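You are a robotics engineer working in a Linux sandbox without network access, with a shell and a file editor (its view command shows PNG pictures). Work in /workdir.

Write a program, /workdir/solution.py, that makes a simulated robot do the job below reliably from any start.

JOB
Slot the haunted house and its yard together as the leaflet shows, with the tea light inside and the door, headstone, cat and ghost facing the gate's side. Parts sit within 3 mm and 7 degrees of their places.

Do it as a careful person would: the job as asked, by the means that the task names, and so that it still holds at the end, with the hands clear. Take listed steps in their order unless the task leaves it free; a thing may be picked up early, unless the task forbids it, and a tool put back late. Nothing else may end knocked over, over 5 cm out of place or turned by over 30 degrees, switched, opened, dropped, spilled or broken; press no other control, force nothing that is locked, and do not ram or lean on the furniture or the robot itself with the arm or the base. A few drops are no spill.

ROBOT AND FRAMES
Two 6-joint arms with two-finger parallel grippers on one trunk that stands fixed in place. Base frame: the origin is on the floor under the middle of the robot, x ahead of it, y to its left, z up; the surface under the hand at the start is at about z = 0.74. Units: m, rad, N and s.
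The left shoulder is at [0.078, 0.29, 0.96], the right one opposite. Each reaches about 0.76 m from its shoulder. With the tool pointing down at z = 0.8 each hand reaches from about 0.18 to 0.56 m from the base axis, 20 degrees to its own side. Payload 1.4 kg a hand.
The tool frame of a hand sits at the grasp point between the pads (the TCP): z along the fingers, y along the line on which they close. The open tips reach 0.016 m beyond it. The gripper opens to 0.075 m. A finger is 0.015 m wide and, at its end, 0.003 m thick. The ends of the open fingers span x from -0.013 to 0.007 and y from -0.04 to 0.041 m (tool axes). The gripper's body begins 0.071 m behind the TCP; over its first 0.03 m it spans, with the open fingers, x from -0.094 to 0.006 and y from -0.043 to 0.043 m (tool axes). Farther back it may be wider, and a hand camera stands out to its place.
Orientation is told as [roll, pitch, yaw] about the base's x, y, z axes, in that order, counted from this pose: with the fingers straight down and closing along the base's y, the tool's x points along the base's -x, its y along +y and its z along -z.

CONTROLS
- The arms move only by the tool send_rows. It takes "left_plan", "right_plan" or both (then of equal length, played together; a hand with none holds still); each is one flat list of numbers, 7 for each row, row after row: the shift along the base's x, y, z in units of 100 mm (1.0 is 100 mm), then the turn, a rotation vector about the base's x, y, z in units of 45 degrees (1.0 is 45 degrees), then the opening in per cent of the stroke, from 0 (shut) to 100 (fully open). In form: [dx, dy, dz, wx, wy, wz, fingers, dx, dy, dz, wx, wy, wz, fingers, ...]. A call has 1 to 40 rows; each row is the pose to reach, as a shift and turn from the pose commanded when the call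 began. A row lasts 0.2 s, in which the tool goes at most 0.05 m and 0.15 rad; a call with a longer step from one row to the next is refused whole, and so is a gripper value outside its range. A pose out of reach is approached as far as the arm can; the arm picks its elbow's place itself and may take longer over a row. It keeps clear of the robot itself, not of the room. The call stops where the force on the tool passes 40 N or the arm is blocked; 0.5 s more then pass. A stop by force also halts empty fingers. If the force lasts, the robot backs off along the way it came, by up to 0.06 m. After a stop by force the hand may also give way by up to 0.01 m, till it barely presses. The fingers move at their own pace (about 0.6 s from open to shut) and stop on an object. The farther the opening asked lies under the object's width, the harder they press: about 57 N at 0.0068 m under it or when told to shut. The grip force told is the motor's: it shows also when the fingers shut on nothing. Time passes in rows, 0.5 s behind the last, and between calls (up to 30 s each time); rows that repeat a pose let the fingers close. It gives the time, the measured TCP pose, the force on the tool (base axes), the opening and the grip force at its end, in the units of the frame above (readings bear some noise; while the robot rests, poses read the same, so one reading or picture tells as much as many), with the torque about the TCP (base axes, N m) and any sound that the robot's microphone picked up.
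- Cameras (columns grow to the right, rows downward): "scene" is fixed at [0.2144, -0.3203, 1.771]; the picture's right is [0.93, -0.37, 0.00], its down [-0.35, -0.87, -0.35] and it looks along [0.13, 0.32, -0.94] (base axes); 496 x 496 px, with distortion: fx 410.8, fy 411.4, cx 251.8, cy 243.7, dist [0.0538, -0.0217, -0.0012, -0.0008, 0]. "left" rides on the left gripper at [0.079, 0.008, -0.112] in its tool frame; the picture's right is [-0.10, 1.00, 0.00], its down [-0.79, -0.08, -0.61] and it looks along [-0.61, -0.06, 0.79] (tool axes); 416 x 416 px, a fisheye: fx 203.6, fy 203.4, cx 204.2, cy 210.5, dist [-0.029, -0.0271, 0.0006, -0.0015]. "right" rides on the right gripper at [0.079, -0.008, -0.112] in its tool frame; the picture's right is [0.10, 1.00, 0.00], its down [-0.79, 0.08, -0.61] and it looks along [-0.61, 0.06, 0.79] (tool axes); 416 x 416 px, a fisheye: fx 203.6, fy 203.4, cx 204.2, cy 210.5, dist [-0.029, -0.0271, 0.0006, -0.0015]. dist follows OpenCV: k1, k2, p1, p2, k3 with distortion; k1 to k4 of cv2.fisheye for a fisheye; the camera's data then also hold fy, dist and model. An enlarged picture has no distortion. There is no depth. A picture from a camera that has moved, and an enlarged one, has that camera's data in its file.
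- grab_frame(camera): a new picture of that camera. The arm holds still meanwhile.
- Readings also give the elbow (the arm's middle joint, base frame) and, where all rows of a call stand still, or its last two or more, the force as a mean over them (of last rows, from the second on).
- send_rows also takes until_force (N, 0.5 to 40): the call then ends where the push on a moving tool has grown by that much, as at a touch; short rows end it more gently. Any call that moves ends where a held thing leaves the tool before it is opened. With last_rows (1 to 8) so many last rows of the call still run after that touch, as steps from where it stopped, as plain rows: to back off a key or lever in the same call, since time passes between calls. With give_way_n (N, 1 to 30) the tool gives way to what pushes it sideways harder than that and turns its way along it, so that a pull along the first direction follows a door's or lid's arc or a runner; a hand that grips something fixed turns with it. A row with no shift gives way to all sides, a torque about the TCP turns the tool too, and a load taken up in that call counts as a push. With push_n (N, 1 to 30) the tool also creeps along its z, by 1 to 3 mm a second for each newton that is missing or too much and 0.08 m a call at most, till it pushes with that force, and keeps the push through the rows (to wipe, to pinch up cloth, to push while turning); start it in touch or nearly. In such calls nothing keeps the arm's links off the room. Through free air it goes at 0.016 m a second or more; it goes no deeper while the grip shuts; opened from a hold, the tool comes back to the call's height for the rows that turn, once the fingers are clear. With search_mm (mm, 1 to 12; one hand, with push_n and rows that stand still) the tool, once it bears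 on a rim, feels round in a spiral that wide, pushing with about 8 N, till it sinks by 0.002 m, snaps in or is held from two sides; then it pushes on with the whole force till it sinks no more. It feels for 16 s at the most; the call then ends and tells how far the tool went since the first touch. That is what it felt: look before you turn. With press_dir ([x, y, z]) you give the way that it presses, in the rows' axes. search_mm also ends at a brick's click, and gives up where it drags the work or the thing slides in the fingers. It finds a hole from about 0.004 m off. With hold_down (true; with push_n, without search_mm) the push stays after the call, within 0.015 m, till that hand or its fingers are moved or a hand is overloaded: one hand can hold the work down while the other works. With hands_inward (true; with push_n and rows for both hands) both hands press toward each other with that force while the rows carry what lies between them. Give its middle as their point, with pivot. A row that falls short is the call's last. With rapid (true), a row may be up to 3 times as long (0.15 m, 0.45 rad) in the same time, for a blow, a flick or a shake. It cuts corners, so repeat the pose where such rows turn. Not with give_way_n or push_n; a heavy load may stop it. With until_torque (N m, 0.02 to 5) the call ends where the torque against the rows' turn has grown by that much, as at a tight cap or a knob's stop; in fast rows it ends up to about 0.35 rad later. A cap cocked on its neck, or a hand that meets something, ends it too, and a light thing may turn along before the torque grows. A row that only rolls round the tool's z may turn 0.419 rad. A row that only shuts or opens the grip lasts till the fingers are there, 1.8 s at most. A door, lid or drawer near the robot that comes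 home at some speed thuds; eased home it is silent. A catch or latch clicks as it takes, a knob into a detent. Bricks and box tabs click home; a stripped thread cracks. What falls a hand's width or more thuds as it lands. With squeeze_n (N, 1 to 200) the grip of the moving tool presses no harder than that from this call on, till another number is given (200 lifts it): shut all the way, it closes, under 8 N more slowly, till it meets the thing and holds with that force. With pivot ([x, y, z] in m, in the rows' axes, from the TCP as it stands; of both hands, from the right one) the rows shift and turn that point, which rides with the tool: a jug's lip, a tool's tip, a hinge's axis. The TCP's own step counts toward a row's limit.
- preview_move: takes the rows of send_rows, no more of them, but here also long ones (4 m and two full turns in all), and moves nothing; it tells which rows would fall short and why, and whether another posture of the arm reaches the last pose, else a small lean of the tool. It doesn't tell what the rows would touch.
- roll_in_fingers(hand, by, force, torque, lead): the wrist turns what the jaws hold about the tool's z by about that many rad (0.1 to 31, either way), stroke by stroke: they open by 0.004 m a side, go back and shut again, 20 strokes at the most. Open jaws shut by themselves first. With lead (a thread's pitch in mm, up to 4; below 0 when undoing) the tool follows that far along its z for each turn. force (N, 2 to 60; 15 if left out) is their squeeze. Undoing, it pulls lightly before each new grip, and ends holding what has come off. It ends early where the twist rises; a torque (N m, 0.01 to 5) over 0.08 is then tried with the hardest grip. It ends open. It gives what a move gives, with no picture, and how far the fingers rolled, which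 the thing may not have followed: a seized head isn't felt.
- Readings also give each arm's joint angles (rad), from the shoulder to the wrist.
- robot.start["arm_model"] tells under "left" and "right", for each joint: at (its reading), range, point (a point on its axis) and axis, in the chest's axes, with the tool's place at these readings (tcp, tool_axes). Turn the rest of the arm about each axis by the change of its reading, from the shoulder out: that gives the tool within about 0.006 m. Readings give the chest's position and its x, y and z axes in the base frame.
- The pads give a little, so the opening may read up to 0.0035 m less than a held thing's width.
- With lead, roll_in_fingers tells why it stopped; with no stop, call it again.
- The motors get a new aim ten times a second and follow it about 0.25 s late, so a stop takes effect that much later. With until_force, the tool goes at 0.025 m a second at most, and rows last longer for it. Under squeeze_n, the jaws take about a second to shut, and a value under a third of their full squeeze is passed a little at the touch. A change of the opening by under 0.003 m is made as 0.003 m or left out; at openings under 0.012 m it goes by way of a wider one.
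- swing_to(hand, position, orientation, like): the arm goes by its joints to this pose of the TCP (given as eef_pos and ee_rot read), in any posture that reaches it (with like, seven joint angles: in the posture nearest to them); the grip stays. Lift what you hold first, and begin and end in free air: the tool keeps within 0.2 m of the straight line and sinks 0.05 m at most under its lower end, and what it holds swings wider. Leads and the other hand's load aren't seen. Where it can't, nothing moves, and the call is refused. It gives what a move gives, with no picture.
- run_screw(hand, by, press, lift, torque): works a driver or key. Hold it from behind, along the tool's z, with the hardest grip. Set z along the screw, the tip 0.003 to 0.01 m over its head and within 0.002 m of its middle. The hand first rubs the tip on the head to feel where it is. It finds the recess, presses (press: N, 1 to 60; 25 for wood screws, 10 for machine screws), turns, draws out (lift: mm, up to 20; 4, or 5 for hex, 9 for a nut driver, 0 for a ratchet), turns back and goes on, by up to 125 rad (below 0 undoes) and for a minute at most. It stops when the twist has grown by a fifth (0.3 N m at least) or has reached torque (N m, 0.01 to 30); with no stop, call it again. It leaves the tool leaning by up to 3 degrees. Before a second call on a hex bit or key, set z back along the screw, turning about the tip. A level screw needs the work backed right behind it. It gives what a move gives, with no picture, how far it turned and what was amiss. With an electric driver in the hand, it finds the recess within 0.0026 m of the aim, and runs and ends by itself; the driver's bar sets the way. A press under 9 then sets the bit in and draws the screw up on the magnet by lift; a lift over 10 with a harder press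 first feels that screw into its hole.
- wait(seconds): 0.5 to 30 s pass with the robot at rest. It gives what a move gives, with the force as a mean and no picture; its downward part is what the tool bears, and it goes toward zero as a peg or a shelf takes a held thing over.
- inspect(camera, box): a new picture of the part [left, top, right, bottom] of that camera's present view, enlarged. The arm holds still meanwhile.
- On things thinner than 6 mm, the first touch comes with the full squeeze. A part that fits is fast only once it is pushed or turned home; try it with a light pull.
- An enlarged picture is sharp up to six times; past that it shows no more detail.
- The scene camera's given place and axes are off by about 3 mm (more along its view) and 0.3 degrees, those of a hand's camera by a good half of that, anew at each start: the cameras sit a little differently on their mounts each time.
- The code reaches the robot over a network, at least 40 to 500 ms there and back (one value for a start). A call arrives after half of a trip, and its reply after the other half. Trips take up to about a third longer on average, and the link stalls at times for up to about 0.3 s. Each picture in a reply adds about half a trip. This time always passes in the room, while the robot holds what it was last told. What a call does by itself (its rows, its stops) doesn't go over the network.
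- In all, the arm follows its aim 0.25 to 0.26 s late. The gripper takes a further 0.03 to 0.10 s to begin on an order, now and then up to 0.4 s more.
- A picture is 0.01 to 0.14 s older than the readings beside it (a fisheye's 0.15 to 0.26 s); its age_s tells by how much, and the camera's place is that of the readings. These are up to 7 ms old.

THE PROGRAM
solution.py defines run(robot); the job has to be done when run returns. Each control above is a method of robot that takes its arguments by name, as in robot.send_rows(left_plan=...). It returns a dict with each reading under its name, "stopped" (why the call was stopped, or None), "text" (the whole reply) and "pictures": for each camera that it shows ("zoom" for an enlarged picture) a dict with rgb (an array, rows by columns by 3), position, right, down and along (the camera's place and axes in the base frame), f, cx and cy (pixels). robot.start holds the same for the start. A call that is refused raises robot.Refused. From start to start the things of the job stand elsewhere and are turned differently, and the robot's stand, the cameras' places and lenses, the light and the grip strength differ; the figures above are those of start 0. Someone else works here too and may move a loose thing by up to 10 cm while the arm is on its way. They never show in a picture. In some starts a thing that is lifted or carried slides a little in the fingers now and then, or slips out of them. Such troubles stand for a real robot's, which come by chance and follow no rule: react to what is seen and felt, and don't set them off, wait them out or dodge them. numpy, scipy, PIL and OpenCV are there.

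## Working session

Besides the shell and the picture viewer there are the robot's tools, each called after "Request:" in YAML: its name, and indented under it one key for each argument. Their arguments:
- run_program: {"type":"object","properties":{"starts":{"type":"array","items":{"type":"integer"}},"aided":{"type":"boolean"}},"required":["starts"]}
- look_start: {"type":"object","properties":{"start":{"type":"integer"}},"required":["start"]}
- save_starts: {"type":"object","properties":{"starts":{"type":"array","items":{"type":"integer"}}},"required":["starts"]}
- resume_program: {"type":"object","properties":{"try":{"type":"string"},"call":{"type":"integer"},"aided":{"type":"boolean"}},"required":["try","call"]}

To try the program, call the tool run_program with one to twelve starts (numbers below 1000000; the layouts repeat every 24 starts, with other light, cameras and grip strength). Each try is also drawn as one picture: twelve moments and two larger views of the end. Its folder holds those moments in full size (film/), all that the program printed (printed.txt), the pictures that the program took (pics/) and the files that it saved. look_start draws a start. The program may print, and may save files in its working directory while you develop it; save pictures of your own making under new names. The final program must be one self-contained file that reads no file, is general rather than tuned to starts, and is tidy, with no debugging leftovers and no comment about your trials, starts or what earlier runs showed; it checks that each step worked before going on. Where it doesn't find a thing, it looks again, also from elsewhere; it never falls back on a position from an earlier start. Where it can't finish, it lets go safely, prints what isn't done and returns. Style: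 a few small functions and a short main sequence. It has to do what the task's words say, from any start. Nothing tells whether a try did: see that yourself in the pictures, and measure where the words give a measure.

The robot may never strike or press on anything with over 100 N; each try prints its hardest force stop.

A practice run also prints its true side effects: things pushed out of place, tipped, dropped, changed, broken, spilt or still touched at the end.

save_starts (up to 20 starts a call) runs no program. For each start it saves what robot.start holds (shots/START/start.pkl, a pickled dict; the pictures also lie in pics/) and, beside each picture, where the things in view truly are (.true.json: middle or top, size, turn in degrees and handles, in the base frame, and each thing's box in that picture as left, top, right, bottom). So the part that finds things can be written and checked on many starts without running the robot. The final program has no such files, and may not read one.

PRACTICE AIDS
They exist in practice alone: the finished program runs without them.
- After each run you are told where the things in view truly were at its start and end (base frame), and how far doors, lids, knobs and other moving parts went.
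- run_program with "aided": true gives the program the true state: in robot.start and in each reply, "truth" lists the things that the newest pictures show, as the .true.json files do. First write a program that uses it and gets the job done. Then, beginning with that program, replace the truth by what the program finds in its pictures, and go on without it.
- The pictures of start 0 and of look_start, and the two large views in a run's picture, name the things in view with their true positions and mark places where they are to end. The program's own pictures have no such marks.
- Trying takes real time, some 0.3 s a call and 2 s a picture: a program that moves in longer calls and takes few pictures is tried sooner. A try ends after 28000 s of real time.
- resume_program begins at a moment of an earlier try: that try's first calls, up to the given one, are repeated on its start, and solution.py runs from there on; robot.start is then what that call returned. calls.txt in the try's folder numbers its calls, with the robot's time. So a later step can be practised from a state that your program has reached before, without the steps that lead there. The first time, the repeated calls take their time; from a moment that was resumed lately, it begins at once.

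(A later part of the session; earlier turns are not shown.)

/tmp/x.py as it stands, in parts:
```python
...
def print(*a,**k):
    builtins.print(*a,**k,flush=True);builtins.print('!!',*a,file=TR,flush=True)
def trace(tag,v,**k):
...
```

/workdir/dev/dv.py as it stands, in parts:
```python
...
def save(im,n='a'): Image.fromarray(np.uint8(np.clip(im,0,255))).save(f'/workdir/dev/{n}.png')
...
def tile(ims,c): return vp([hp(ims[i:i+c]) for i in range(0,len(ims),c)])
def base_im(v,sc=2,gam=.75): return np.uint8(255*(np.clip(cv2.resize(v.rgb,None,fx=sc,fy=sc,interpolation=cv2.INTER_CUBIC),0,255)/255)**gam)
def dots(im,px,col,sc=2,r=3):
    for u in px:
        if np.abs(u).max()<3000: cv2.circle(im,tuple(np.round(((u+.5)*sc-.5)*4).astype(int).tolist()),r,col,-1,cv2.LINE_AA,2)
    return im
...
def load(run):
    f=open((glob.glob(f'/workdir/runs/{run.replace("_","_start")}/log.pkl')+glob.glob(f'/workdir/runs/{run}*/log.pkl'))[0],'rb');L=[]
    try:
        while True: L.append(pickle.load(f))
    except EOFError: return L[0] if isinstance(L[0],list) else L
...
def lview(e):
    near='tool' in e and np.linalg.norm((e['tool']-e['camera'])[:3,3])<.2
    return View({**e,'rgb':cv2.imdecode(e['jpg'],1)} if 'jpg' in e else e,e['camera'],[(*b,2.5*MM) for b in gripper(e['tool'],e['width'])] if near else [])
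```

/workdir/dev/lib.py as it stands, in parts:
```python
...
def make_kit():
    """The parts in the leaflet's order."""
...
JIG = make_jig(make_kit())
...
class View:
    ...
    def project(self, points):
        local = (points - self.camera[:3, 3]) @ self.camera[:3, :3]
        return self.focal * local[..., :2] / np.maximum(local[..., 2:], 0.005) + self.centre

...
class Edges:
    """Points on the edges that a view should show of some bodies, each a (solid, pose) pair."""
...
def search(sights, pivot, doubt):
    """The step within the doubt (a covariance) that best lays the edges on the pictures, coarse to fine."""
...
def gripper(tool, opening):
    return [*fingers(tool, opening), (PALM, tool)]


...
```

Request:
run_program:
  starts: [0,1,6,9,12]

```text
start 0: the program ran to its end; ended at 1484 s after 559 calls; force stops 0; side effects: none; picture: runs/020_start0/film.png
truly, at the start (base frame, m): door wall middle [0.518, 0.203, 0.802], turned -90.0 degrees; stone gable wall middle [0.518, 0.065, 0.802], turned -90.0 degrees; window wall middle [0.45, 0.203, 0.777], turned -90.0 degrees; window wall middle [0.392, 0.203, 0.777], turned -90.0 degrees; gabled roof middle [0.501, -0.323, 0.784], turned 77.0 degrees; square tower middle [0.532, -0.208, 0.804], turned -108.0 degrees; tower spire middle [0.37, -0.27, 0.779], turned -90.0 degrees; battery tea light middle [0.37, -0.35, 0.767], turned -90.0 degrees; tree trunk middle [0.502, -0.045, 0.798], turned -90.0 degrees; tree top middle [0.5, -0.13, 0.8], turned -90.0 degrees; picket fence middle [0.33, 0.203, 0.768], turned -90.0 degrees; picket fence middle [0.282, 0.203, 0.768], turned -90.0 degrees; yard gate middle [0.235, 0.203, 0.775], turned -90.0 degrees; round headstone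 middle [0.25, 0.113, 0.77], turned -90.0 degrees; grave cross middle [0.31, 0.113, 0.773], turned -90.0 degrees; little ghost middle [0.43, 0.113, 0.773], turned -90.0 degrees
truly, at the end (base frame, m): door wall middle [0.348, -0.054, 0.807], turned -90.0 degrees; stone gable wall middle [0.408, -0.055, 0.807], turned -90.0 degrees; window wall middle [0.378, -0.017, 0.79], turned 0.0 degrees; window wall middle [0.378, -0.093, 0.79], turned 0.0 degrees; gabled roof middle [0.378, -0.054, 0.844], turned 90.0 degrees; square tower middle [0.385, -0.149, 0.808], turned -90.0 degrees; tower spire middle [0.37, -0.27, 0.779], turned -90.0 degrees; battery tea light middle [0.378, -0.055, 0.771], turned -29.0 degrees; tree trunk middle [0.382, 0.035, 0.802], turned -90.0 degrees; tree top middle [0.382, 0.034, 0.813], turned -180.0 degrees; picket fence middle [0.263, 0.018, 0.772], turned -90.0 degrees; picket fence middle [0.262, -0.127, 0.772], turned -90.0 degrees; yard gate middle [0.262, -0.055, 0.779], turned -90.0 degrees; round headstone middle [0.309, 0.037, 0.775], turned -90.0 degrees; grave cross middle [0.302, -0.007, 0.778], turned -90.0 degrees; little ghost middle [0.31, -0.171, 0.777], turned -90.0 degrees
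spire: the spire is not where it seemed to be
spire: the spire is not where it seemed to be
spire: the spire is not where it seemed to be
spire: the spire is not where it seemed to be
spire: the spire is not where it seemed to be
spire: the spire is not where it seemed to be
GIVE UP spire
real 1006s cpu 83s

start 1: the program ran to its end; ended at 1346 s after 565 calls; force stops 0; side effects: none; picture: runs/020_start1/film.png
truly, at the start (base frame, m): door wall middle [0.518, 0.153, 0.802], turned -90.0 degrees; stone gable wall middle [0.518, 0.015, 0.802], turned -90.0 degrees; window wall middle [0.45, 0.153, 0.777], turned -90.0 degrees; window wall middle [0.392, 0.153, 0.777], turned -90.0 degrees; gabled roof middle [0.496, -0.383, 0.784], turned -36.0 degrees; square tower middle [0.274, -0.29, 0.804], turned -143.0 degrees; tower spire middle [0.37, -0.32, 0.779], turned -90.0 degrees; battery tea light middle [0.375, -0.384, 0.767], turned -14.0 degrees; tree trunk middle [0.503, -0.095, 0.798], turned -90.0 degrees; tree top middle [0.5, -0.18, 0.8], turned -90.0 degrees; picket fence middle [0.33, 0.153, 0.768], turned -90.0 degrees; picket fence middle [0.282, 0.153, 0.768], turned -90.0 degrees; yard gate middle [0.235, 0.153, 0.775], turned -90.0 degrees; round headstone middle [0.25, 0.063, 0.77], turned -90.0 degrees; grave cross middle [0.31, 0.063, 0.773], turned -90.0 degrees; little ghost middle [0.43, 0.063, 0.773], turned -90.0 degrees
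truly, at the end (base frame, m): door wall middle [0.348, -0.104, 0.807], turned -90.0 degrees; stone gable wall middle [0.408, -0.105, 0.807], turned -90.0 degrees; window wall middle [0.378, -0.066, 0.79], turned 0.0 degrees; window wall middle [0.378, -0.142, 0.79], turned -180.0 degrees; gabled roof middle [0.378, -0.104, 0.844], turned -90.0 degrees; square tower middle [0.385, -0.199, 0.808], turned 180.0 degrees; tower spire middle [0.385, -0.199, 0.888], turned -90.0 degrees; battery tea light middle [0.379, -0.105, 0.771], turned 75.0 degrees; tree trunk middle [0.507, -0.095, 0.798], turned -90.0 degrees; tree top middle [0.38, -0.016, 0.813], turned -180.0 degrees; picket fence middle [0.263, -0.033, 0.772], turned -90.0 degrees; picket fence middle [0.262, -0.177, 0.772], turned -90.0 degrees; yard gate middle [0.263, -0.105, 0.779], turned -90.0 degrees; round headstone middle [0.309, -0.012, 0.775], turned -90.0 degrees; grave cross middle [0.303, -0.056, 0.778], turned -89.0 degrees; little ghost middle [0.31, -0.221, 0.777], turned -90.0 degrees
trunk: the trunk is not where it was
GIVE UP trunk
yellow pumpkin: the yellow pumpkin is not where it seemed to be
yellow pumpkin: the yellow pumpkin is not where it seemed to be
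yellow pumpkin: the yellow pumpkin is not where it seemed to be
yellow pumpkin: the yellow pumpkin is not where it seemed to be
yellow pumpkin: the yellow pumpkin is not where it seemed to be
yellow pumpkin: the yellow pumpkin is not where it seemed to be
GIVE UP yellow pumpkin
real 985s cpu 85s

start 6: the program ran to its end; ended at 1380 s after 564 calls; force stops 0; side effects: none; picture: runs/020_start6/film.png
truly, at the start (base frame, m): door wall middle [0.518, 0.253, 0.802], turned -90.0 degrees; stone gable wall middle [0.518, 0.115, 0.802], turned -90.0 degrees; window wall middle [0.45, 0.253, 0.777], turned -90.0 degrees; window wall middle [0.392, 0.253, 0.777], turned -90.0 degrees; gabled roof middle [0.23, -0.305, 0.78], turned -178.0 degrees; square tower middle [0.338, -0.393, 0.796], turned -12.0 degrees; tower spire middle [0.393, -0.227, 0.779], turned 178.0 degrees; battery tea light middle [0.37, -0.3, 0.767], turned -90.0 degrees; tree trunk middle [0.503, 0.005, 0.798], turned -90.0 degrees; tree top middle [0.5, -0.08, 0.8], turned -90.0 degrees; picket fence middle [0.33, 0.253, 0.768], turned -90.0 degrees; picket fence middle [0.282, 0.253, 0.768], turned -90.0 degrees; yard gate middle [0.235, 0.253, 0.775], turned -90.0 degrees; round headstone middle [0.25, 0.163, 0.77], turned -90.0 degrees; grave cross middle [0.31, 0.163, 0.773], turned -90.0 degrees; little ghost middle [0.43, 0.163, 0.773], turned -90.0 degrees
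truly, at the end (base frame, m): door wall middle [0.348, -0.005, 0.807], turned -90.0 degrees; stone gable wall middle [0.408, -0.005, 0.807], turned -90.0 degrees; window wall middle [0.378, 0.034, 0.79], turned 0.0 degrees; window wall middle [0.379, -0.043, 0.79], turned 0.0 degrees; gabled roof middle [0.379, -0.005, 0.844], turned -90.0 degrees; square tower middle [0.385, -0.099, 0.808], turned 0.0 degrees; tower spire middle [0.385, -0.099, 0.888], turned 179.0 degrees; tree trunk middle [0.382, 0.085, 0.802], turned -90.0 degrees; tree top middle [0.383, 0.085, 0.813], turned -180.0 degrees; picket fence middle [0.263, 0.068, 0.772], turned -90.0 degrees; picket fence middle [0.262, -0.077, 0.772], turned -90.0 degrees; yard gate middle [0.263, -0.004, 0.779], turned -90.0 degrees; round headstone middle [0.309, 0.088, 0.775], turned -90.0 degrees; grave cross middle [0.303, 0.043, 0.778], turned -90.0 degrees; little ghost middle [0.31, -0.121, 0.777], turned -90.0 degrees; sitting cat middle [0.303, -0.002, 0.777], turned -91.0 degrees
yellow pumpkin: the yellow pumpkin is not where it was
real 1023s cpu 75s

start 9: the program ran to its end; ended at 1491 s after 620 calls; force stops 0; side effects: hh squash is still touched; picture: runs/020_start9/film.png
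truly, at the start (base frame, m): door wall middle [0.568, 0.253, 0.802], turned -90.0 degrees; stone gable wall middle [0.568, 0.115, 0.802], turned -90.0 degrees; window wall middle [0.5, 0.253, 0.777], turned -90.0 degrees; window wall middle [0.442, 0.253, 0.777], turned -90.0 degrees; gabled roof middle [0.629, -0.208, 0.78], turned 83.0 degrees; square tower middle [0.521, -0.372, 0.796], turned 23.0 degrees; tower spire middle [0.401, -0.193, 0.779], turned 104.0 degrees; battery tea light middle [0.42, -0.3, 0.767], turned -90.0 degrees; tree trunk middle [0.553, 0.005, 0.798], turned -90.0 degrees; tree top middle [0.55, -0.08, 0.8], turned -90.0 degrees; picket fence middle [0.38, 0.253, 0.768], turned -90.0 degrees; picket fence middle [0.332, 0.253, 0.768], turned -90.0 degrees; yard gate middle [0.285, 0.253, 0.775], turned -90.0 degrees; round headstone middle [0.3, 0.163, 0.77], turned -90.0 degrees; grave cross middle [0.36, 0.163, 0.773], turned -90.0 degrees; little ghost middle [0.48, 0.163, 0.773], turned -90.0 degrees
truly, at the end (base frame, m): door wall middle [0.398, -0.005, 0.807], turned -90.0 degrees; stone gable wall middle [0.457, -0.005, 0.807], turned -90.0 degrees; window wall middle [0.428, 0.033, 0.79], turned 0.0 degrees; window wall middle [0.428, -0.043, 0.79], turned 0.0 degrees; gabled roof middle [0.427, -0.005, 0.844], turned 90.0 degrees; square tower middle [0.435, -0.099, 0.808], turned 0.0 degrees; tower spire middle [0.435, -0.099, 0.888], turned 180.0 degrees; battery tea light middle [0.428, -0.005, 0.771], turned -2.0 degrees; tree trunk middle [0.557, 0.005, 0.798], turned -90.0 degrees; tree top middle [0.43, 0.066, 0.799], turned -180.0 degrees; picket fence middle [0.38, 0.253, 0.768], turned -90.0 degrees; picket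 fence middle [0.332, 0.253, 0.768], turned -90.0 degrees; yard gate middle [0.285, 0.253, 0.775], turned -90.0 degrees; round headstone middle [0.358, 0.087, 0.775], turned -90.0 degrees; grave cross middle [0.352, 0.043, 0.778], turned -90.0 degrees; little ghost middle [0.36, -0.121, 0.777], turned -91.0 degrees
trunk: the fingers missed the trunk
trunk: the trunk is not where it seemed to be
GIVE UP trunk
tree top: the tree top is not where it seemed to be
GIVE UP tree top
~~~~~~^^^^^^^^^^^^^^^^^
  File "solution.py", line 1493, in seat
    way.run((2 + int(max(way.rise - height, 0)) // 4, dict(height=way.rise + 6, down=0)))
    ~~~~~~~^^^^^^^^^^^^^^^^^^^^^^^^^^^^^^^^^^^^^^^^^^^^^^^^^^^^^^^^^^^^^^^^^^^^^^^^^^^^^^
  File "solution.py", line 1434, in run
    if not self.arm.play(self.arm.shaken(path)):
           ~~~~~~~~~~~~~^^^^^^^^^^^^^^^^^^^^^^^
  File "solution.py", line 722, in play
    reply = self.robot.send_rows(**{self.name + "_plan": [float(v) for v in rows]}, **options)
  File "solution.py", line 1659, in call
    CALLS[0]+=1;return getattr(robot,n)(**k)
                       ~~~~~~~~~~~~~~~~^^^^^
           ~~~~~~~~~~~~^^
Refused: row 1 steps farther than a row can; nothing moved

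real 1051s cpu 110s

start 12: the program did not end by itself; ended at 1639 s after 656 calls; force stops 0; side effects: hh ghost is still touched; picture: runs/020_start12/film.png
truly, at the start (base frame, m): door wall middle [0.618, 0.253, 0.802], turned -90.0 degrees; stone gable wall middle [0.618, 0.115, 0.802], turned -90.0 degrees; window wall middle [0.55, 0.253, 0.777], turned -90.0 degrees; window wall middle [0.492, 0.253, 0.777], turned -90.0 degrees; gabled roof middle [0.469, -0.395, 0.78], turned 92.0 degrees; square tower middle [0.357, -0.268, 0.804], turned 167.0 degrees; tower spire middle [0.47, -0.22, 0.779], turned -90.0 degrees; battery tea light middle [0.46, -0.295, 0.767], turned -59.0 degrees; tree trunk middle [0.602, 0.005, 0.798], turned -90.0 degrees; tree top middle [0.6, -0.08, 0.8], turned -90.0 degrees; picket fence middle [0.43, 0.253, 0.768], turned -90.0 degrees; picket fence middle [0.382, 0.253, 0.768], turned -90.0 degrees; yard gate middle [0.335, 0.253, 0.775], turned -90.0 degrees; round headstone middle [0.35, 0.163, 0.77], turned -90.0 degrees; grave cross middle [0.41, 0.163, 0.773], turned -90.0 degrees; little ghost middle [0.53, 0.163, 0.773], turned -90.0 degrees
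truly, at the end (base frame, m): door wall middle [0.67, 0.253, 0.751], turned -90.0 degrees; stone gable wall middle [0.622, 0.116, 0.802], turned -90.0 degrees; window wall middle [0.474, 0.03, 0.77], turned -3.0 degrees; window wall middle [0.475, -0.022, 0.78], turned -3.0 degrees; gabled roof middle [0.47, 0.003, 0.799], turned 87.0 degrees; square tower middle [0.485, -0.099, 0.808], turned 180.0 degrees; tower spire middle [0.485, -0.099, 0.888], turned -90.0 degrees; battery tea light middle [0.478, -0.005, 0.771], turned -120.0 degrees; tree trunk middle [0.481, 0.085, 0.802], turned -90.0 degrees; tree top middle [0.482, 0.084, 0.813], turned -180.0 degrees; picket fence middle [0.43, 0.253, 0.768], turned -90.0 degrees; picket fence middle [0.382, 0.253, 0.768], turned -90.0 degrees; yard gate middle [0.335, 0.253, 0.775], turned -90.0 degrees; round headstone middle [0.35, 0.163, 0.77], turned -90.0 degrees; grave cross middle [0.41, 0.163, 0.773], turned -90.0 degrees; little ghost middle [0.413, -0.11, 0.786], turned -90.0 degrees
stone gable: the fingers missed the stone gable
The left arm was stopped: stopped in row 5 (left hand): the held thing left the tool; the commanded pose is now the measured one
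stone gable: the hand was stopped
stone gable: it is no longer held
GIVE UP stone gable
door wall: the fingers missed the door wall
door wall: the fingers missed the door wall
door wall: the fingers missed the door wall
door wall: the fingers missed the door wall
door wall: the fingers missed the door wall
door wall: the fingers missed the door wall
GIVE UP door wall
roof: there is no free way
roof: there is no free way
roof: there is no free way
roof: there is no free way
roof: there is no free way
roof: there is no free way
roof: there is no free way
roof: there is no free way
roof: there is no free way
roof: there is no free way
roof: there is no free way
roof: there is no free way
roof: there is no free way
roof: there is no free way
roof: there is no free way
roof: there is no free way
roof: there is no free way
roof: it is no longer held
GIVE UP roof
  File "solution.py", line 722, in play
    reply = self.robot.send_rows(**{self.name + "_plan": [float(v) for v in rows]}, **options)
  File "solution.py", line 1659, in call
    CALLS[0]+=1;return getattr(robot,n)(**k)
    nap()
  File "solution.py", line 1665, in _late
    traceback.print_stack(limit=6);print('WATCHDOG');os._exit(3)
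WATCHDOG
```

```bash
cd /workdir/runs; grep -n -A14 'MOVE  part=stone gable' 020_start12/trace.txt | cut -c1-140 | head -44; echo; grep -A12 'MOVE  part=trunk' 020_start9/trace.txt | cut -c1-140 | head -20; echo; grep -A12 'MOVE  part=trunk' 020_start1/trace.txt | cut -c1-140 | head -12; echo;  grep 'part=spire' 020_start0/trace.txt | cut -c1-140 | head -9; echo; grep 'part=yellow' 020_start1/trace.txt | cut -c1-140 | head -12
```

```text
51: 173 c86 MOVE  part=stone gable arm=left cost=4 z=0.6,0,-0.8 at=-6,0,83 w=71 to=68,10,4
52- 185 c91 pre    -0.2  -0.1   0.4   0.1   4.8  -0.0 #31 cam 0.99 2.3 found=0.83
53- 187 c93 pre    -0.1  -0.1   0.1   0.0  -0.3   0.1 #32 cam 0.97 0.5 found=0.75
54- 194 c95 grip   -1.5   0.3  -1.7  -0.1  -0.0  -0.2 width=0
55-!! stone gable: the fingers missed the stone gable
56- 198 c99 wide  #33 cam 0.90 1.0
57- 199 c100 spot  #34 part=stone gable score=0.9 at=179,130,55
58: 200 c100 MOVE  part=stone gable arm=left cost=4.2 z=0.8,0,-0.6 at=-7,0,82 w=71 to=68,10,4
59- 201 c102 pre    -0.7   0.2  -0.1  -0.1   0.2   0.4 #35 cam 0.99 1.0 found=0.78
60- 203 c104 pre    -0.1   0.1  -0.1  -0.0   0.1  -0.4 #36 cam 0.95 0.5 found=0.8
61- 207 c106 grip   -0.1  -1.4   1.5  -0.0  -0.1   0.0 width=70
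62-!! The left arm was stopped: stopped in row 5 (left hand): the held thing left the tool; the commanded pose is now the measured one
63-!! stone gable: the hand was stopped
64-!! stone gable: it is no longer held
65- 215 c113 overview #37
66- 216 c114 spot  #38 part=stone gable score=0 at=188,102,2
67- 217 c115 spot  #39 part=stone gable score=0.19 at=-176,202,2
68- 219 c116 spot  #40 part=stone gable score=0.21 at=-176,-86,2
69- 220 c117 spot  #41 part=stone gable score=0.32 at=-176,346,2
70- 221 c118 spot  #42 part=stone gable score=0 at=182,156,2
71- 225 c121 wide  #43 cam 0.80 0.4
72- 226 c122 spot  #44 part=stone gable score=0.43 at=210,160,2

 459 c259 MOVE  part=trunk arm=left cost=1.9 z=0,-0.6,-0.8 at=0,0,52 w=4 to=42,100,4
 467 c264 pre    -0.1   0.3   0.0   0.0   1.6   0.5 #66 cam 0.91 1.3 found=0.53
 474 c268 grip   -2.3   0.4  -2.0  -0.1   0.6   0.1 width=0
!! trunk: the fingers missed the trunk
 481 c272 wide  #67 cam 0.86 1.4
 482 c273 spot  #68 part=trunk score=0.4 at=161,20,50
 483 c274 spot  #69 part=trunk score=0.35 at=200,-38,2
 484 c275 spot  #70 part=trunk score=0.41 at=166,22,2
 485 c276 spot  #71 part=trunk score=0.49 at=152,74,2
 486 c277 spot  #72 part=trunk score=0.02419168 at=-176,-326,2
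 488 c278 spot  #73 part=trunk score=0.36 at=-176,-278,2
 490 c280 wide  #74 cam 0.84 2.2
 490 c281 spot  #75 part=trunk score=0.28538597 at=161,20,50

 463 c254 MOVE  part=trunk arm=right cost=0.81 z=0,-0.3,-0.9 at=0,0,66 w=4 to=42,100,4
 466 c256 pre    -0.2   0.1   0.1  -0.0   3.6   0.0 #68 cam 0.83 0.9 found=0.4
!! trunk: the trunk is not where it was
 470 c258 wide  #69 cam 0.74 0.8
 471 c259 spot  #70 part=trunk score=0.38 at=160,20,50
 472 c260 spot  #71 part=trunk score=0.19212209 at=-176,496,2
 473 c261 spot  #72 part=trunk score=0.11563692 at=-176,544,2
 474 c262 spot  #73 part=trunk score=0.36 at=200,72,2
 476 c263 spot  #74 part=trunk score=0.38 at=166,10,2
 477 c264 spot  #75 part=trunk score=0.17950775 at=-176,432,2
 480 c266 wide  #76 cam 0.79 1.0
 481 c267 spot  #77 part=trunk score=0.51 at=160,20,50

  20 c10 spot  #3 part=spire score=0.85 at=30,-202,22
 397 c204 spot  #52 part=spire score=0.40805325 at=30,-206,32
 398 c205 spot  #53 part=spire score=0.3615507 at=40,-198,22
 399 c206 spot  #54 part=spire score=0.46904308 at=6,-210,22
 399 c207 spot  #55 part=spire score=0.32304868 at=60,-228,22
 402 c210 spot  #57 part=spire score=0.22531374 at=30,-206,32
 403 c211 spot  #58 part=spire score=0.2769732 at=20,-196,22
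 404 c212 spot  #59 part=spire score=0.18173799 at=56,-194,22
 411 c217 spot  #61 part=spire score=0.85 at=30,-202,22

  29 c19 spot  #11 part=yellow pumpkin score=0.79 at=-156,-256,12
 784 c426 spot  #121 part=yellow pumpkin score=0.0029279436 at=-156,-257,8
 785 c427 spot  #122 part=yellow pumpkin score=0 at=32,132,12
 786 c428 spot  #123 part=yellow pumpkin score=0 at=90,220,12
 787 c429 spot  #124 part=yellow pumpkin score=0.0039990228 at=38,220,12
 787 c430 spot  #125 part=yellow pumpkin score=0 at=94,270,12
 788 c431 spot  #126 part=yellow pumpkin score=0.000743229 at=-40,156,12
 796 c436 spot  #128 part=yellow pumpkin score=0.79 at=-154,-256,12
 802 c440 spot  #130 part=yellow pumpkin score=0.0031081354 at=-156,-257,8
 802 c441 spot  #131 part=yellow pumpkin score=0.000911042 at=-38,156,12
 804 c442 spot  #132 part=yellow pumpkin score=0 at=92,220,12
 805 c443 spot  #133 part=yellow pumpkin score=0.0034072562 at=40,216,12
```

View /workdir/runs/020_start6/film.png

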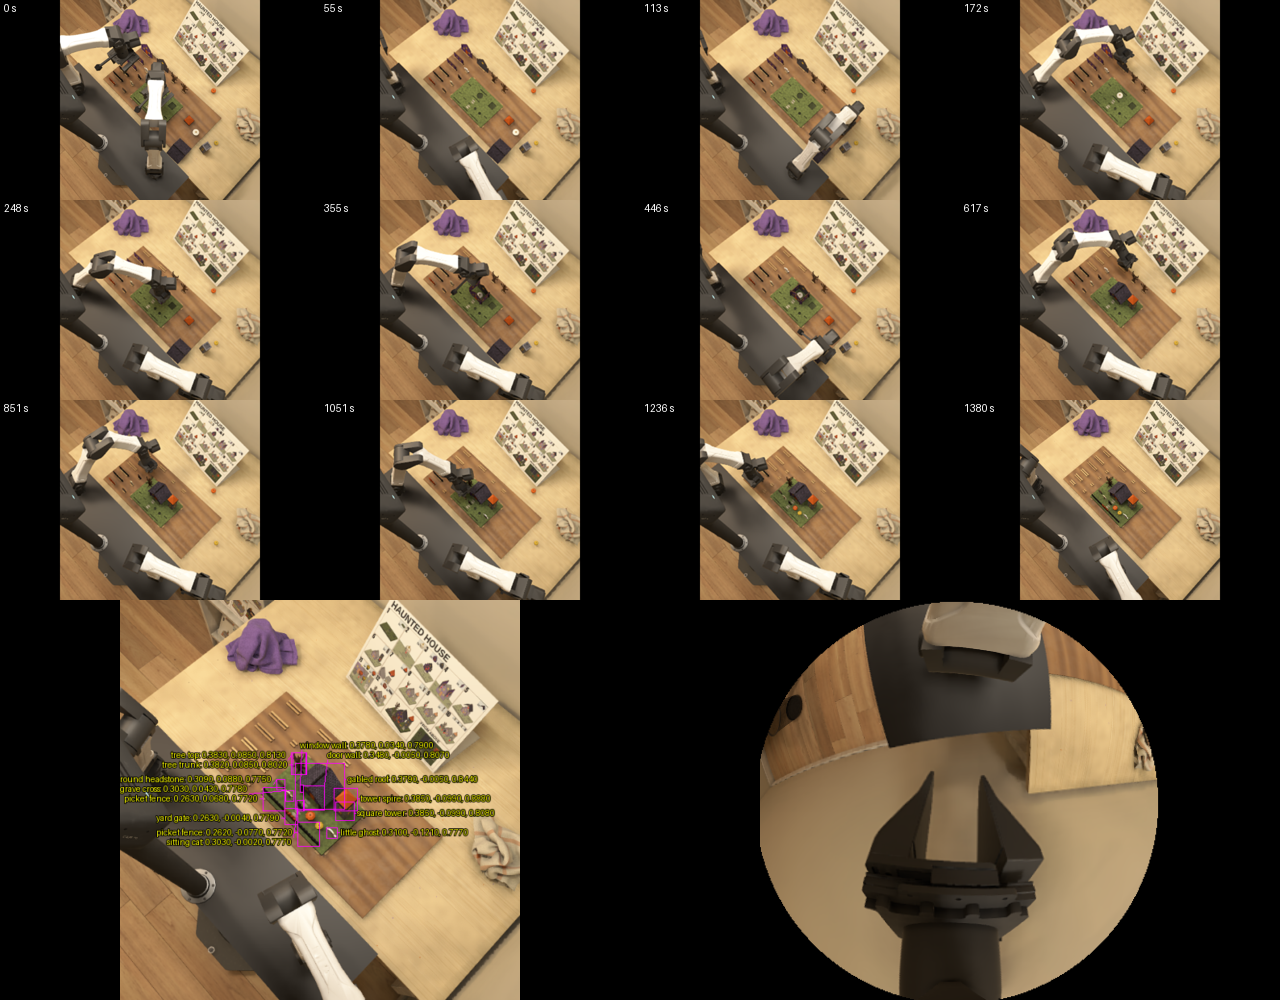

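```bash
cd /workdir/dev; cat > m.py <<'E'
"""m.py run:idx[r]... : overlays of logged looks from several runs"""
from dv import *
K={p.name:p for p in make_kit()};ims=[];Ls={}
args=[];run=None
for a in sys.argv[1:]:
    if ':' in a: run,a=a.split(':')
    args.append((run,a))
n=len(args);cols=2 if n in(1,2,4) else 3 if n<=9 and n not in(7,8) else 4;size=1240//cols if n>1 else 900
for run,i in args:
    L=Ls.setdefault(run,None) or load(run);Ls[run]=L
    raw=i.endswith('r');e=L[int(i.rstrip('r'))];v=lview(e);sc=size/v.size;im=base_im(v,sc)
    if not raw:
        oth=[(*b,0) for b in gripper(e['tool'],e['width'])[:3]] if 'tool' in e and np.linalg.norm((e['tool']-e['camera'])[:3,3])<.2 else []
        P=[(K[n].solid,T,0) for n,T in e['poses'].items() if T is not None and n!=e.get('part')]
        me=[(K[e['part']].solid,e['T'],0)] if e.get('T') is not None else []
        dots(im,v.project(Edges(v,[(JIG,np.eye(4))],oth+P+me).points),(0,255,255),sc,2)
        if me: dots(im,v.project(Edges(v,[me[0][:2]],oth+P+[(JIG,np.eye(4),-.0003)]).points),(255,0,255),sc,3)
        if oth: dots(im,v.project(Edges(v,[o[:2] for o in oth[:2]]).points),(255,255,0),sc,2)
    cv2.putText(im,f"{run}:{i} {e['tag']} {e.get('part','')}",(4,14),0,.45,(255,255,255),1);ims.append(im)
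save(tile(ims,cols))
E
python3 m.py 020_12:32 36 020_9:66 68 020_1:68 77 020_0:52 57 020_1:121
```

```text
(no output)
```

View /workdir/dev/a.png

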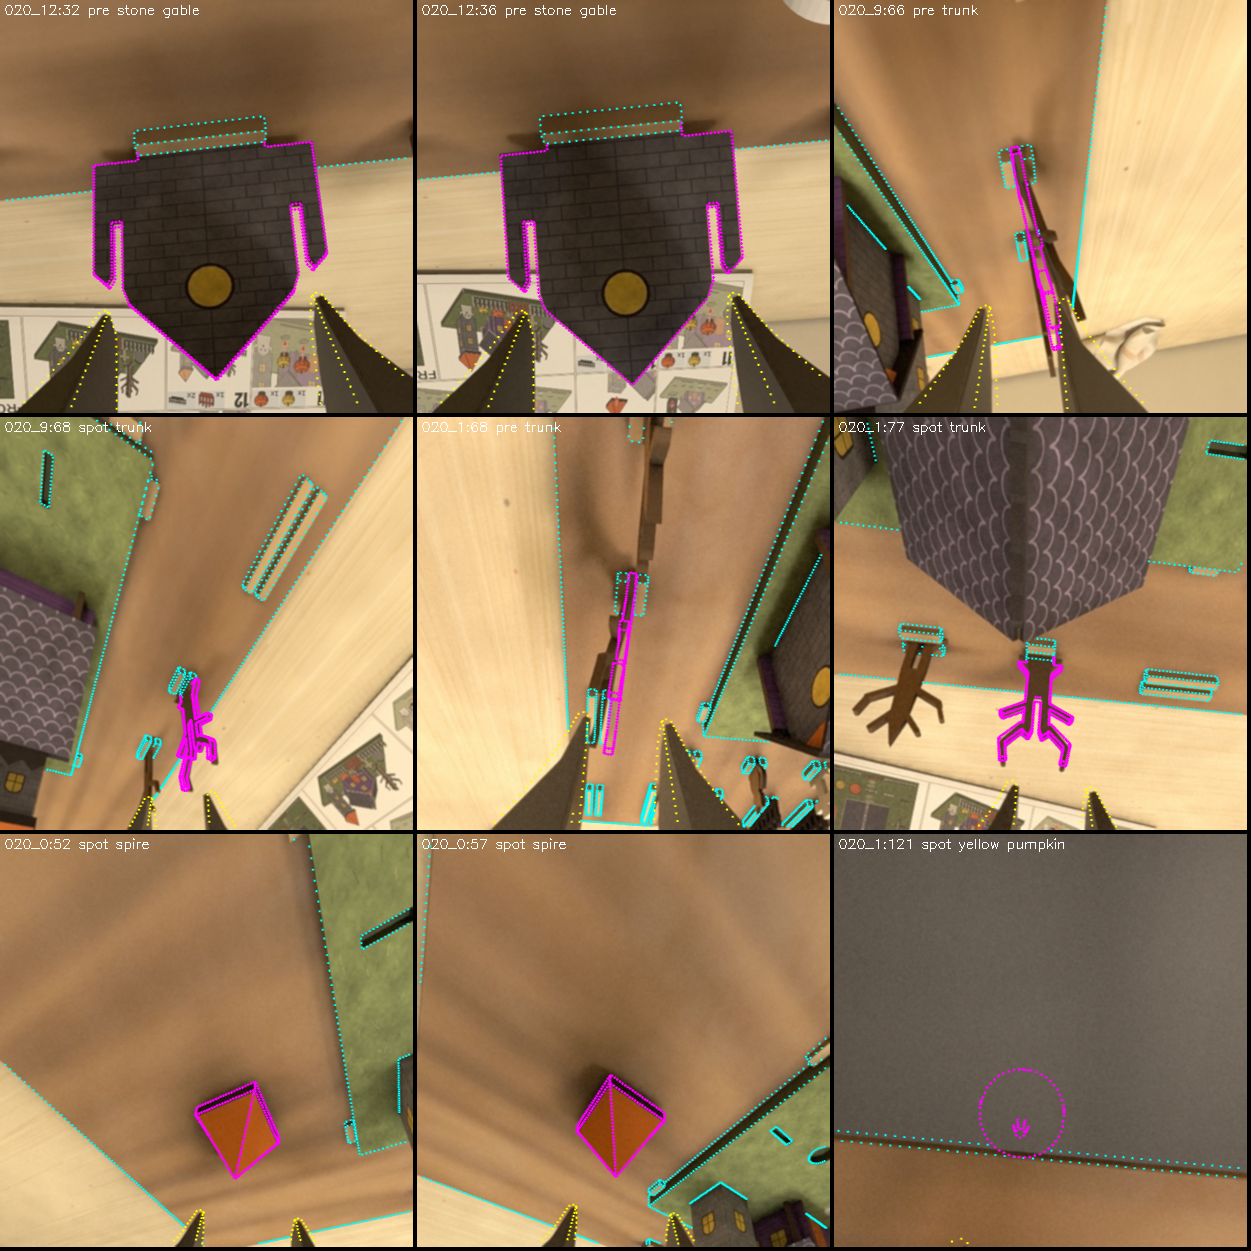

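```bash
cd /workdir/runs; grep -A30 'MOVE  part=yellow' 020_start9/trace.txt | cut -c1-120 | grep -v '^!!  \|^ *File' | head -26; echo; grep -h -E 'MOVE|grip|after' 020_start6/trace.txt | cut -c1-125| sed 's/  */ /g' | awk '{printf "%s%s", $0, (/after/? "\n":" | ")}' | sed 's/part=//;s/cost=//' | cut -c1-260; grep -c stage 020_start*/trace.txt; grep -B1 -A8 'yellow pumpkin is not' 020_start6/trace.txt | cut -c1-130
```

```text
 924 c553 MOVE  part=yellow pumpkin arm=right cost=1.4 z=0.2,0,-1 at=-2,0,27 w=24 to=-38,-66,5
 926 c555 pre    -1.8   0.1   0.1   0.0  -0.0   0.0 #201 cam 1.00 0.9 found=0.76
 928 c557 pre    -0.0  -0.0  -0.0  -0.0  -0.0  -0.0 #202 cam 0.98 0.8 found=0.69
 930 c559 grip   -0.1   0.4  -0.0   0.1   0.0   0.2 width=23
 937 c563 slid?  -1.2   1.0  -0.3  -0.4  -2.4  -0.2 found=0.63
 937 c563 hold   -1.3   1.0  -0.0  -0.4  -2.0  -0.4 #203 cam 0.85 0.9 found=0.61 width=0.023
 939 c565 slid?  -1.5   1.1   0.1  -0.6  -2.3  -0.0 found=0.59
 939 c565 hold   -1.3   1.1   0.0  -0.7  -2.0  -0.0 #204 cam 0.84 0.7 found=0.62 width=0.023
 939 c565 hover   0.5   0.2   0.6  -0.3   0.3  -0.6 way=0.6,-0.8,0
 941 c566 stage   0.4  -2.0   6.8   4.3   3.3  -0.0 s=h8.0 l1.0 d2.5 o2.0
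 943 c567 stage   1.0  -2.4   6.6   4.3   3.2  -0.2 s=h6.8 l1.0 d2.5 o3.0
 947 c568 stage   4.6 -10.2   7.8  -2.0  -0.7  -0.9 s=h6.6 d3.5
 950 c569 stage   3.0  -7.8   7.2  -1.6  -0.9  -0.4 s=h5.8 d4.0
 954 c570 stage   1.4  -6.1   7.1  -1.3  -0.5  -0.2 s=h5.2 d5.0
 957 c571 stage   0.2  -2.0   6.1  -0.8  -0.4   0.1 s=h5.1 d6.0
 959 c572 stage   1.4  -2.6   6.7  -0.7  -0.3  -0.3 s=h6.1 d0.5
 960 c573 slid?  -1.1   0.9  -0.1  -0.2   1.3  -0.3 found=0.59
 960 c573 hold   -1.1   1.0  -0.4  -0.5   0.4  -0.3 #205 cam 0.83 0.7 found=0.61 width=0.023
 960 c573 end     1.8  -2.3   7.4  -2.7  -1.7   0.2
 961 c574 stage  -1.4  -1.4  11.5  -0.3   0.1  -0.0 s=h14.0
 964 c576 slid?   1.0   0.8  -2.6  -0.2   1.9  -0.7 found=0.57
 964 c576 hold   -0.4   0.7  -0.7   0.0   0.8  -0.4 #206 cam 0.86 0.3 found=0.5 width=0.023
 964 c576 hover  -1.0  -0.4  -1.2  -0.2  -0.4   0.1 way=0.6,-0.8,0
 966 c577 stage   2.6  -4.5   7.0   3.7   2.9  -0.5 s=h8.0 l1.0 d2.5 o2.0
 968 c578 stage   6.9 -13.2   6.9   2.6   1.9  -0.7 s=h7.0 l1.0 d2.5 o3.0
 972 c579 stage   4.9  -9.0   8.4  -2.3  -0.8  -0.8 s=h6.9 d3.5

 79 c34 MOVE tea light arm=right 0.97 z=0,0,-1 at=1,0,26 w=36 to=38,10,4 |  87 c40 grip -0.8 -0.2 -0.8 -0.1 0.1 -0.2 width=35 |  111 c54 after 0.1 0.0 -0.0 -0.0 0.4 0.0 #14 cam 0.98 1.2 found=0.87
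 111 c54 MOVE stone gable arm=left 0.82 z=0,-0.5,-0.9 at=0,0,85 w=4 to=68,10,4 |  125 c63 grip 0.5 -0.6 2.8 -0.2 -0.3 -0.1 width=3 |  151 c77 after 0.2 0.1 -0.2 -0.2 0.0 0.1 #19 cam 0.95 1.2 found=0.92
 151 c77 MOVE door wall arm=left 0.45 z=0,-0.2,-1 at=0,0,85 w=4 to=8,10,4 |  165 c85 grip 1.0 0.5 -0.0 -0.1 -0.0 -0.0 width=3 |  193 c98 after 0.2 0.0 -0.2 -0.2 0.1 0.1 #25 cam 0.97 1.4 found=0.9
 194 c98 MOVE right window wall arm=left 1.8 z=0,-0.4,-0.9 at=0,0,66 w=4 to=38,-28,13 |  201 c104 grip 1.4 -0.5 0.5 -0.2 -0.2 0.1 width=3 |  249 c133 after 0.0 -0.1 0.6 -0.1 -0.3 -0.1 #30 cam 0.94 0.8 found=0.93
 250 c133 MOVE left window wall arm=left 1.8 z=0,-0.4,-0.9 at=0,0,66 w=4 to=38,48,13 |  258 c139 grip 0.0 -0.0 -0.5 -0.0 0.1 0.0 width=3 |  305 c166 after -0.0 0.2 -0.0 -0.1 -0.4 -0.3 #35 cam 0.96 0.6 found=0.94
 311 c171 MOVE roof arm=right 0.65 z=0.2,0,-1 at=-2,0,75 w=5 to=38,10,59 |  331 c184 grip 0.8 0.2 0.3 -0.1 -0.4 0.2 width=3 |  354 c197 after 0.8 0.3 -0.6 0.2 -0.3 -0.1 #45 cam 0.93 0.6 found=0.85
 359 c200 MOVE tower arm=right 0.062 z=0,0,-1 at=0,0,96 w=36 to=45,-84,4 |  366 c206 grip -0.2 -0.1 -0.6 -0.1 0.1 -0.1 width=36 |  396 c220 after 0.1 -0.0 -0.2 0.1 -0.2 0.1 #53 cam 0.94 0.4 found=0.95
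 403 c227 MOVE spire arm=right 0.4 z=0,0,-1 at=0,0,24 w=44 to=45,-84,108 |  411 c233 grip -0.8 0.5 -0.0 -0.0 0.1 0.0 width=43 |  433 c246 after -0.1 -0.3 -0.6 0.3 -0.2 0.5 #65 cam 0.92 0.4 found=0.81
 434 c246 MOVE trunk arm=left 1.1 z=0,-0.6,-0.8 at=0,0,52 w=4 to=42,100,4 |  447 c255 grip 1.6 -0.3 1.7 -0.2 -0.3 0.0 width=3 |  480 c269 after 0.5 -0.0 -0.6 -0.4 -4.2 0.1 #70 cam 0.96 0.3 found=0.7
 480 c269 MOVE trunk arm=left 0.38 z=0,-0.3,-0.9 at=0,0,52 w=4 to=42,100,4 |  488 c275 grip -0.1 0.2 0.7 -0.0 0.1 -0.1 width=3 |  516 c289 after 0.3 0.0 -0.8 -0.6 -3.4 0.0 #75 cam 0.95 0.5 found=0.77
 516 c289 MOVE trunk arm=left 0.38 z=0,-0.3,-0.9 at=0,0,52 w=4 to=42,100,4 |  522 c295 grip 0.1 -0.4 0.7 -0.2 -0.0 -0.2 width=3 |  551 c309 after 0.2 -0.0 -1.0 -0.2 0.1 0.5 #80 cam 0.95 0.5 found=0.82
 553 c309 MOVE tree top arm=right 2.9 z=0,0.6,-0.8 at=0,0,94 w=4 to=42,100,13 |  566 c318 grip 0.0 0.4 0.1 -0.0 0.0 0.1 width=3 |  601 c336 after 0.0 -0.6 0.1 0.2 0.0 0.2 #85 cam 0.89 0.9 found=0.79
 602 c336 MOVE ghost arm=left 4.4 z=0,-0.3,-0.9 at=0,0,46 w=4 to=-30,-106,4 |  616 c346 grip 0.7 0.1 0.8 -0.2 0.0 -0.1 width=3 |  680 c373 after -0.1 -0.0 1.0 0.1 0.3 -0.8 #92 cam 0.98 0.9 found=0.97
 681 c373 MOVE cat arm=left 2.6 z=0,-0.6,-0.8 at=0,0,46 w=4 to=-38,16,4 |  689 c379 grip -0.4 1.1 -0.5 0.0 0.3 0.0 width=3 |  724 c395 after 0.1 -0.0 -0.0 -0.0 0.4 -0.6 #97 cam 0.98 0.2 found=0.77
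 724 c395 MOVE cross arm=left 1.4 z=0,-0.5,-0.9 at=0,0,48 w=4 to=-38,58,4 |  734 c401 grip 0.1 1.0 -0.1 0.0 0.3 0.1 width=3 |  767 c415 after -0.1 0.0 -0.0 -0.1 0.3 -0.4 #102 cam 0.96 0.8 found=0.93
 768 c415 MOVE headstone arm=left 0.51 z=0,-0.3,-0.9 at=0,0,36 w=4 to=-32,102,4 |  776 c421 grip -0.1 0.4 0.1 0.0 -0.0 0.0 width=3 |  812 c436 after 0.3 0.0 -0.4 0.0 0.1 -0.2 #107 cam 0.97 0.4 found=0.9
 827 c444 MOVE orange pumpkin arm=right 2.8 z=0.8,0,-0.6 at=-7,0,25 w=29 to=-36,-28,5 |  837 c450 grip -1.2 0.3 -1.0 -0.1 0.2 0.1 width=29 |  871 c464 after -0.0 -0.0 0.1 0.1 -0.1 0.0 #116 cam 0.88 0.3 found=0.6
 879 c470 MOVE yellow pumpkin arm=right 1.2 z=0.2,0,-1 at=-2,0,27 w=24 to=-38,-66,5 |  885 c476 MOVE part=yellow pumpkin arm=right cost=1.3 z=0.2,0,-1 at=-2,0,27 w=24 to=-38,-66,5 |  892 c484 grip 0.1 -0.2 0.9 0.1 0.1 -0.1 width=24 |  913 c498 after -0.1 -0.0 
 913 c498 MOVE gate arm=left 0.35 z=0,0,-1 at=0,0,40 w=4 to=-78,10,4 |  926 c508 grip 0.8 0.2 0.7 -0.0 -0.1 -0.0 width=3 |  952 c522 after -0.2 0.1 -0.3 -0.3 0.5 0.2 #136 cam 0.95 1.0 found=0.97
 952 c522 MOVE right fence arm=left 0.16 z=0,0,-1 at=0,0,34 w=4 to=-78,-62,4 |  957 c528 grip -0.0 0.0 0.0 -0.1 0.1 -0.0 width=3 |  981 c541 after 0.3 0.1 0.4 -0.4 0.1 0.1 #141 cam 0.95 0.5 found=0.78
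 981 c541 MOVE left fence arm=left 0.18 z=0,0,-1 at=0,0,34 w=4 to=-78,82,4 |  988 c547 grip 0.0 -0.0 0.2 -0.0 0.3 -0.2 width=3 | 1019 c561 after -0.0 0.1 0.1 -0.3 0.5 0.1 #146 cam 0.96 1.1 found=0.76
020_start0/trace.txt:104
020_start1/trace.txt:122
020_start12/trace.txt:107
020_start6/trace.txt:136
020_start9/trace.txt:153
 880 c472 pre     0.5  -4.0   0.1   0.0  -0.0  -0.0 #121 cam 0.94 2.0 found=0.12
!! yellow pumpkin: the yellow pumpkin is not where it was
 883 c474 wide  #122 cam 0.95 0.3
 883 c475 spot  #123 part=yellow pumpkin score=0.016303752 at=70,-401,8
 884 c476 spot  #124 part=yellow pumpkin score=0.68 at=110,-368,12
 885 c476 MOVE  part=yellow pumpkin arm=right cost=1.3 z=0.2,0,-1 at=-2,0,27 w=24 to=-38,-66,5
 886 c478 pre    -1.4  -4.0   0.1   0.0   0.0   0.0 #125 cam 0.96 1.6 found=0.77
 888 c480 pre     0.5   0.9   0.2  -0.0   0.0   0.0 #126 cam 0.86 0.1 found=0.8
 890 c482 pre    -0.3  -0.0   0.0  -0.0  -0.0   0.0 #127 cam 0.89 0.4 found=0.63
 892 c484 grip    0.1  -0.2   0.9   0.1   0.1  -0.1 width=24
```

```bash
cd /workdir/runs; cat > ../dev/st.py <<'E'
"""per move: seconds, stages, tries (hover), grip width, min found"""
import sys,re,glob
for d in sorted(glob.glob(f'/workdir/runs/{sys.argv[1]}_start*')):
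    out=[];cur=None
    for l in open(d+'/trace.txt'):
        if ' MOVE ' in l:
            cur=dict(n=re.search('part=(.*) arm',l)[1],st=0,hv=0,w=re.search(r' w=(\S+)',l)[1],f=[],t=int(l.split()[0]),a=re.search('arm=(.)',l)[1],x='');out.append(cur)
        elif cur and not l.startswith('!!') and len(l.split())>2:
            k=l.split()[2]
            cur['st']+=k=='stage';cur['hv']+=k=='hover'
            if k in('pre','hold','after'):
                f=float(re.search(r'found=(\S+)',l)[1])
                if f<.6: cur['x']+=f'{k[0]}{f:.1f}'
            if k=='after': cur['ok']=1
    ab=lambda n:''.join(w[0] for w in n.split()[:-1])+n.split()[-1][:4]
    print(d.split('start')[-1],' '.join(f"{ab(c['n'])}{'' if c.get('ok') else '!'}:{c['st']}"+(f"x{c['hv']}" if c['hv']>1 else '')+(f"({c['x']})" if c['x'] else '') for c in out))
E
python3 ../dev/st.py 020; grep -A26 'MOVE  part=right window' 020_start0/trace.txt | grep stage | cut -c1-100;  grep -A22 'MOVE  part=tree top' 020_start6/trace.txt | grep stage | cut -c1-100; grep -h -A11 'MOVE  part=roof' 020_start[0169]/trace.txt | grep -E 'lower|end|after' | cut -c1-100
```

```text
0 tligh:4 sgabl:4(p0.5) dwall:5 rwwall:14 lwwall:14 roof:0 towe:5 trun:4 ttop:10 ghos:6 cat:5 cros:5 head:5 opump:4(h0.6) ypump:5(p0.5p0.6h0.6a0.5) gate:5 rfenc:5(h0.6) lfenc:4
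1 tligh:5 sgabl:5 dwall:6 rwwall:25 lwwall:15 roof:0 towe:4 spir:5 trun!:0(p0.4) ttop:9 ghos:5 cat:6 cros:5 head:13x2(h0.6) opump:4(h0.6h0.5) gate:5 rfenc:5(h0.6h0.5) lfenc:5
12 opump!:0(p0.5p0.5h0.4h0.6h0.6) tligh:5 sgabl!:0 sgabl!:0 dwall!:0 dwall!:0 dwall!:0 dwall!:0(p0.6p0.5) dwall!:0(p0.5p0.6) dwall!:0(p0.5p0.4) rwwall:9(a0.5a0.5) lwwall:12 roof:0(a0.2a0.2a0.3) roof!:0 roof!:0 roof!:0 roof!:0 roof!:0(p0.6p0.6h0.5h0.5) roof!:0 roof!:0 roof!:0(h0.6) towe:4 spir:5 trun:4 ttop:8 ghos!:52x7 ghos!:8x2
6 tligh:5 sgabl:5(p0.5) dwall:4 rwwall:19 lwwall:18 roof:0 towe:5 spir:4 trun:5(p0.5) trun:5 trun:5 ttop:8 ghos:14x2 cat:6 cros:5 head:6 opump:4(h0.6) ypump!:0(p0.1) ypump:4(h0.5a0.6) gate:5 rfenc:4 lfenc:5
9 tligh:4 sgabl:12x2 dwall:13x2 rwwall:22 lwwall:15 roof:0 towe:5 spir:4 trun!:0(p0.5) ttop:7 ttop:9(a0.2a0.4a0.1) ghos:5 cat:5 cros:4 head:5(p0.6) opump:4(h0.6) ypump!:39x5(h0.5h0.6h0.6h0.5h0.6h0.6)
 227 c107 stage  -3.5  -0.1  25.8   0.2  -7.3  -0.0 s=h31.0 s-2.5 l1.0
 229 c108 stage  -3.6   0.2  24.7  -0.1  -7.6  -0.2 s=h29.0 s-2.5 l1.0 d1.5
 230 c109 stage  -2.4   0.5  22.5   0.1  -7.9   0.3 s=h24.7 s-2.5 l1.0 d1.5 o0.4
 232 c110 stage  -0.0   0.5  19.5  -0.0  -8.3   0.6 s=h22.5 s-2.5 l1.0 d1.5 o0.8
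 234 c111 stage   1.8   0.5  18.9   0.1  -8.6   0.5 s=h19.5 s-2.5 l1.0 d1.5 o1.2
 236 c112 stage   2.7   0.7  18.9   0.1  -8.8   0.5 s=h18.9 s-2.5 l1.0 d1.5 o1.6
 237 c113 stage   2.7   0.6  18.8   0.0  -8.8   0.7 s=h18.9 s-2.5 l1.0 d1.5 o2.0
 239 c114 stage   3.1   0.6  18.7   0.0  -9.0   0.6 s=h18.8 s-2.5 l1.0 d1.5 o2.4
 241 c115 stage   3.8   0.1  18.3  -0.1  -3.9   0.6 s=h18.7 s-2.5 l0.3 d1.5 o2.0
 242 c116 stage   3.7   0.3  17.9  -0.1  -3.6   0.5 s=h18.3 s-2.5 l0.3 d1.5 o1.6
 244 c117 stage  -0.9   0.8  16.7  -0.1  -0.1   0.1 s=h17.9 d1.5
 247 c118 stage  -1.9   0.3   1.8   0.3   0.8  -0.2 s=h14.7 d4.0
 251 c119 stage  -0.6   0.5  -0.2   0.1   0.1  -0.2 s=d4.0
 253 c120 stage   0.2  -0.1   0.2   0.1   0.0   0.0 s=h-0.2 d0.5
 580 c325 stage  -3.2   1.4  35.8  -0.2  -7.4  -0.2 s=h38.0 s-2.5 l1.0
 581 c326 stage  -6.0  -1.8  30.5  -0.3  -7.1   0.1 s=h36.0 s-2.5 l1.0 d1.5
 583 c327 stage  -4.0  -3.4  27.7  -0.7  -7.5  -0.1 s=h30.5 s-2.5 l1.0 d1.5 o0.4
 585 c328 stage  -2.2  -1.4  26.5   0.1  -0.2   0.1 s=h27.7 d1.5
 589 c329 stage  -2.8  -1.5  15.4  -0.4   1.0   0.0 s=h24.5 d4.0
 593 c330 stage  -2.8  -1.7   3.7  -0.4   0.9  -0.3 s=h13.4 d4.0
 597 c331 stage  -1.3  -2.5  -0.5  -0.3   0.3   0.1 s=h1.7 d4.0
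 598 c332 stage  -1.0  -0.4   0.2  -0.3   0.1  -0.1 s=h-0.5 d0.5
 333 c168 lower  -2.5  -1.5  24.8  -0.1   0.2   0.3
 336 c170 lower  -0.6   0.4  21.9   0.1  -0.1  -0.0
 340 c172 lower   0.1   1.2   3.6   0.0  -0.1   0.2
 345 c175 end     0.0   0.3  -0.5  -0.0  -0.3  -0.1
 347 c178 after   0.1   0.3  -0.8   0.3  -0.3  -0.1 #42 cam 0.91 0.5 found=0.86
 367 c195 lower  -0.3   0.8  25.5   0.4   0.0   0.0
 370 c197 lower  -0.8   1.1  20.6   0.1   0.1   0.1
 374 c199 lower  -1.3  -0.5   3.5  -0.1   0.1  -0.1
 381 c202 end    -0.2   0.3  -0.4   0.1  -0.2   0.0
 383 c205 after  -0.1   0.4  -0.9   0.2  -0.2   0.0 #47 cam 0.92 0.3 found=0.85
 340 c187 lower  -3.9  -0.6  26.0  -0.1   0.2   0.0
 344 c189 lower   0.0   0.0  19.7  -0.0  -0.2  -0.1
 347 c191 lower  -0.0  -0.4   2.9  -0.0   0.0   0.1
 352 c194 end     0.0   0.2  -0.5   0.0  -0.2   0.2
 368 c201 lower  -4.4  -2.1  21.7  -0.5   0.6   0.3
 371 c203 lower  -1.0   2.0  21.3   0.1  -0.0   0.2
 375 c205 lower   0.9  -1.0   1.6   0.1  -0.1   0.2
 381 c208 end     0.1   0.2   0.0   0.2  -0.0   0.3
 383 c211 after  -0.7   0.6  -0.1   0.0  -0.2   0.1 #46 cam 0.91 0.4 found=0.86
```

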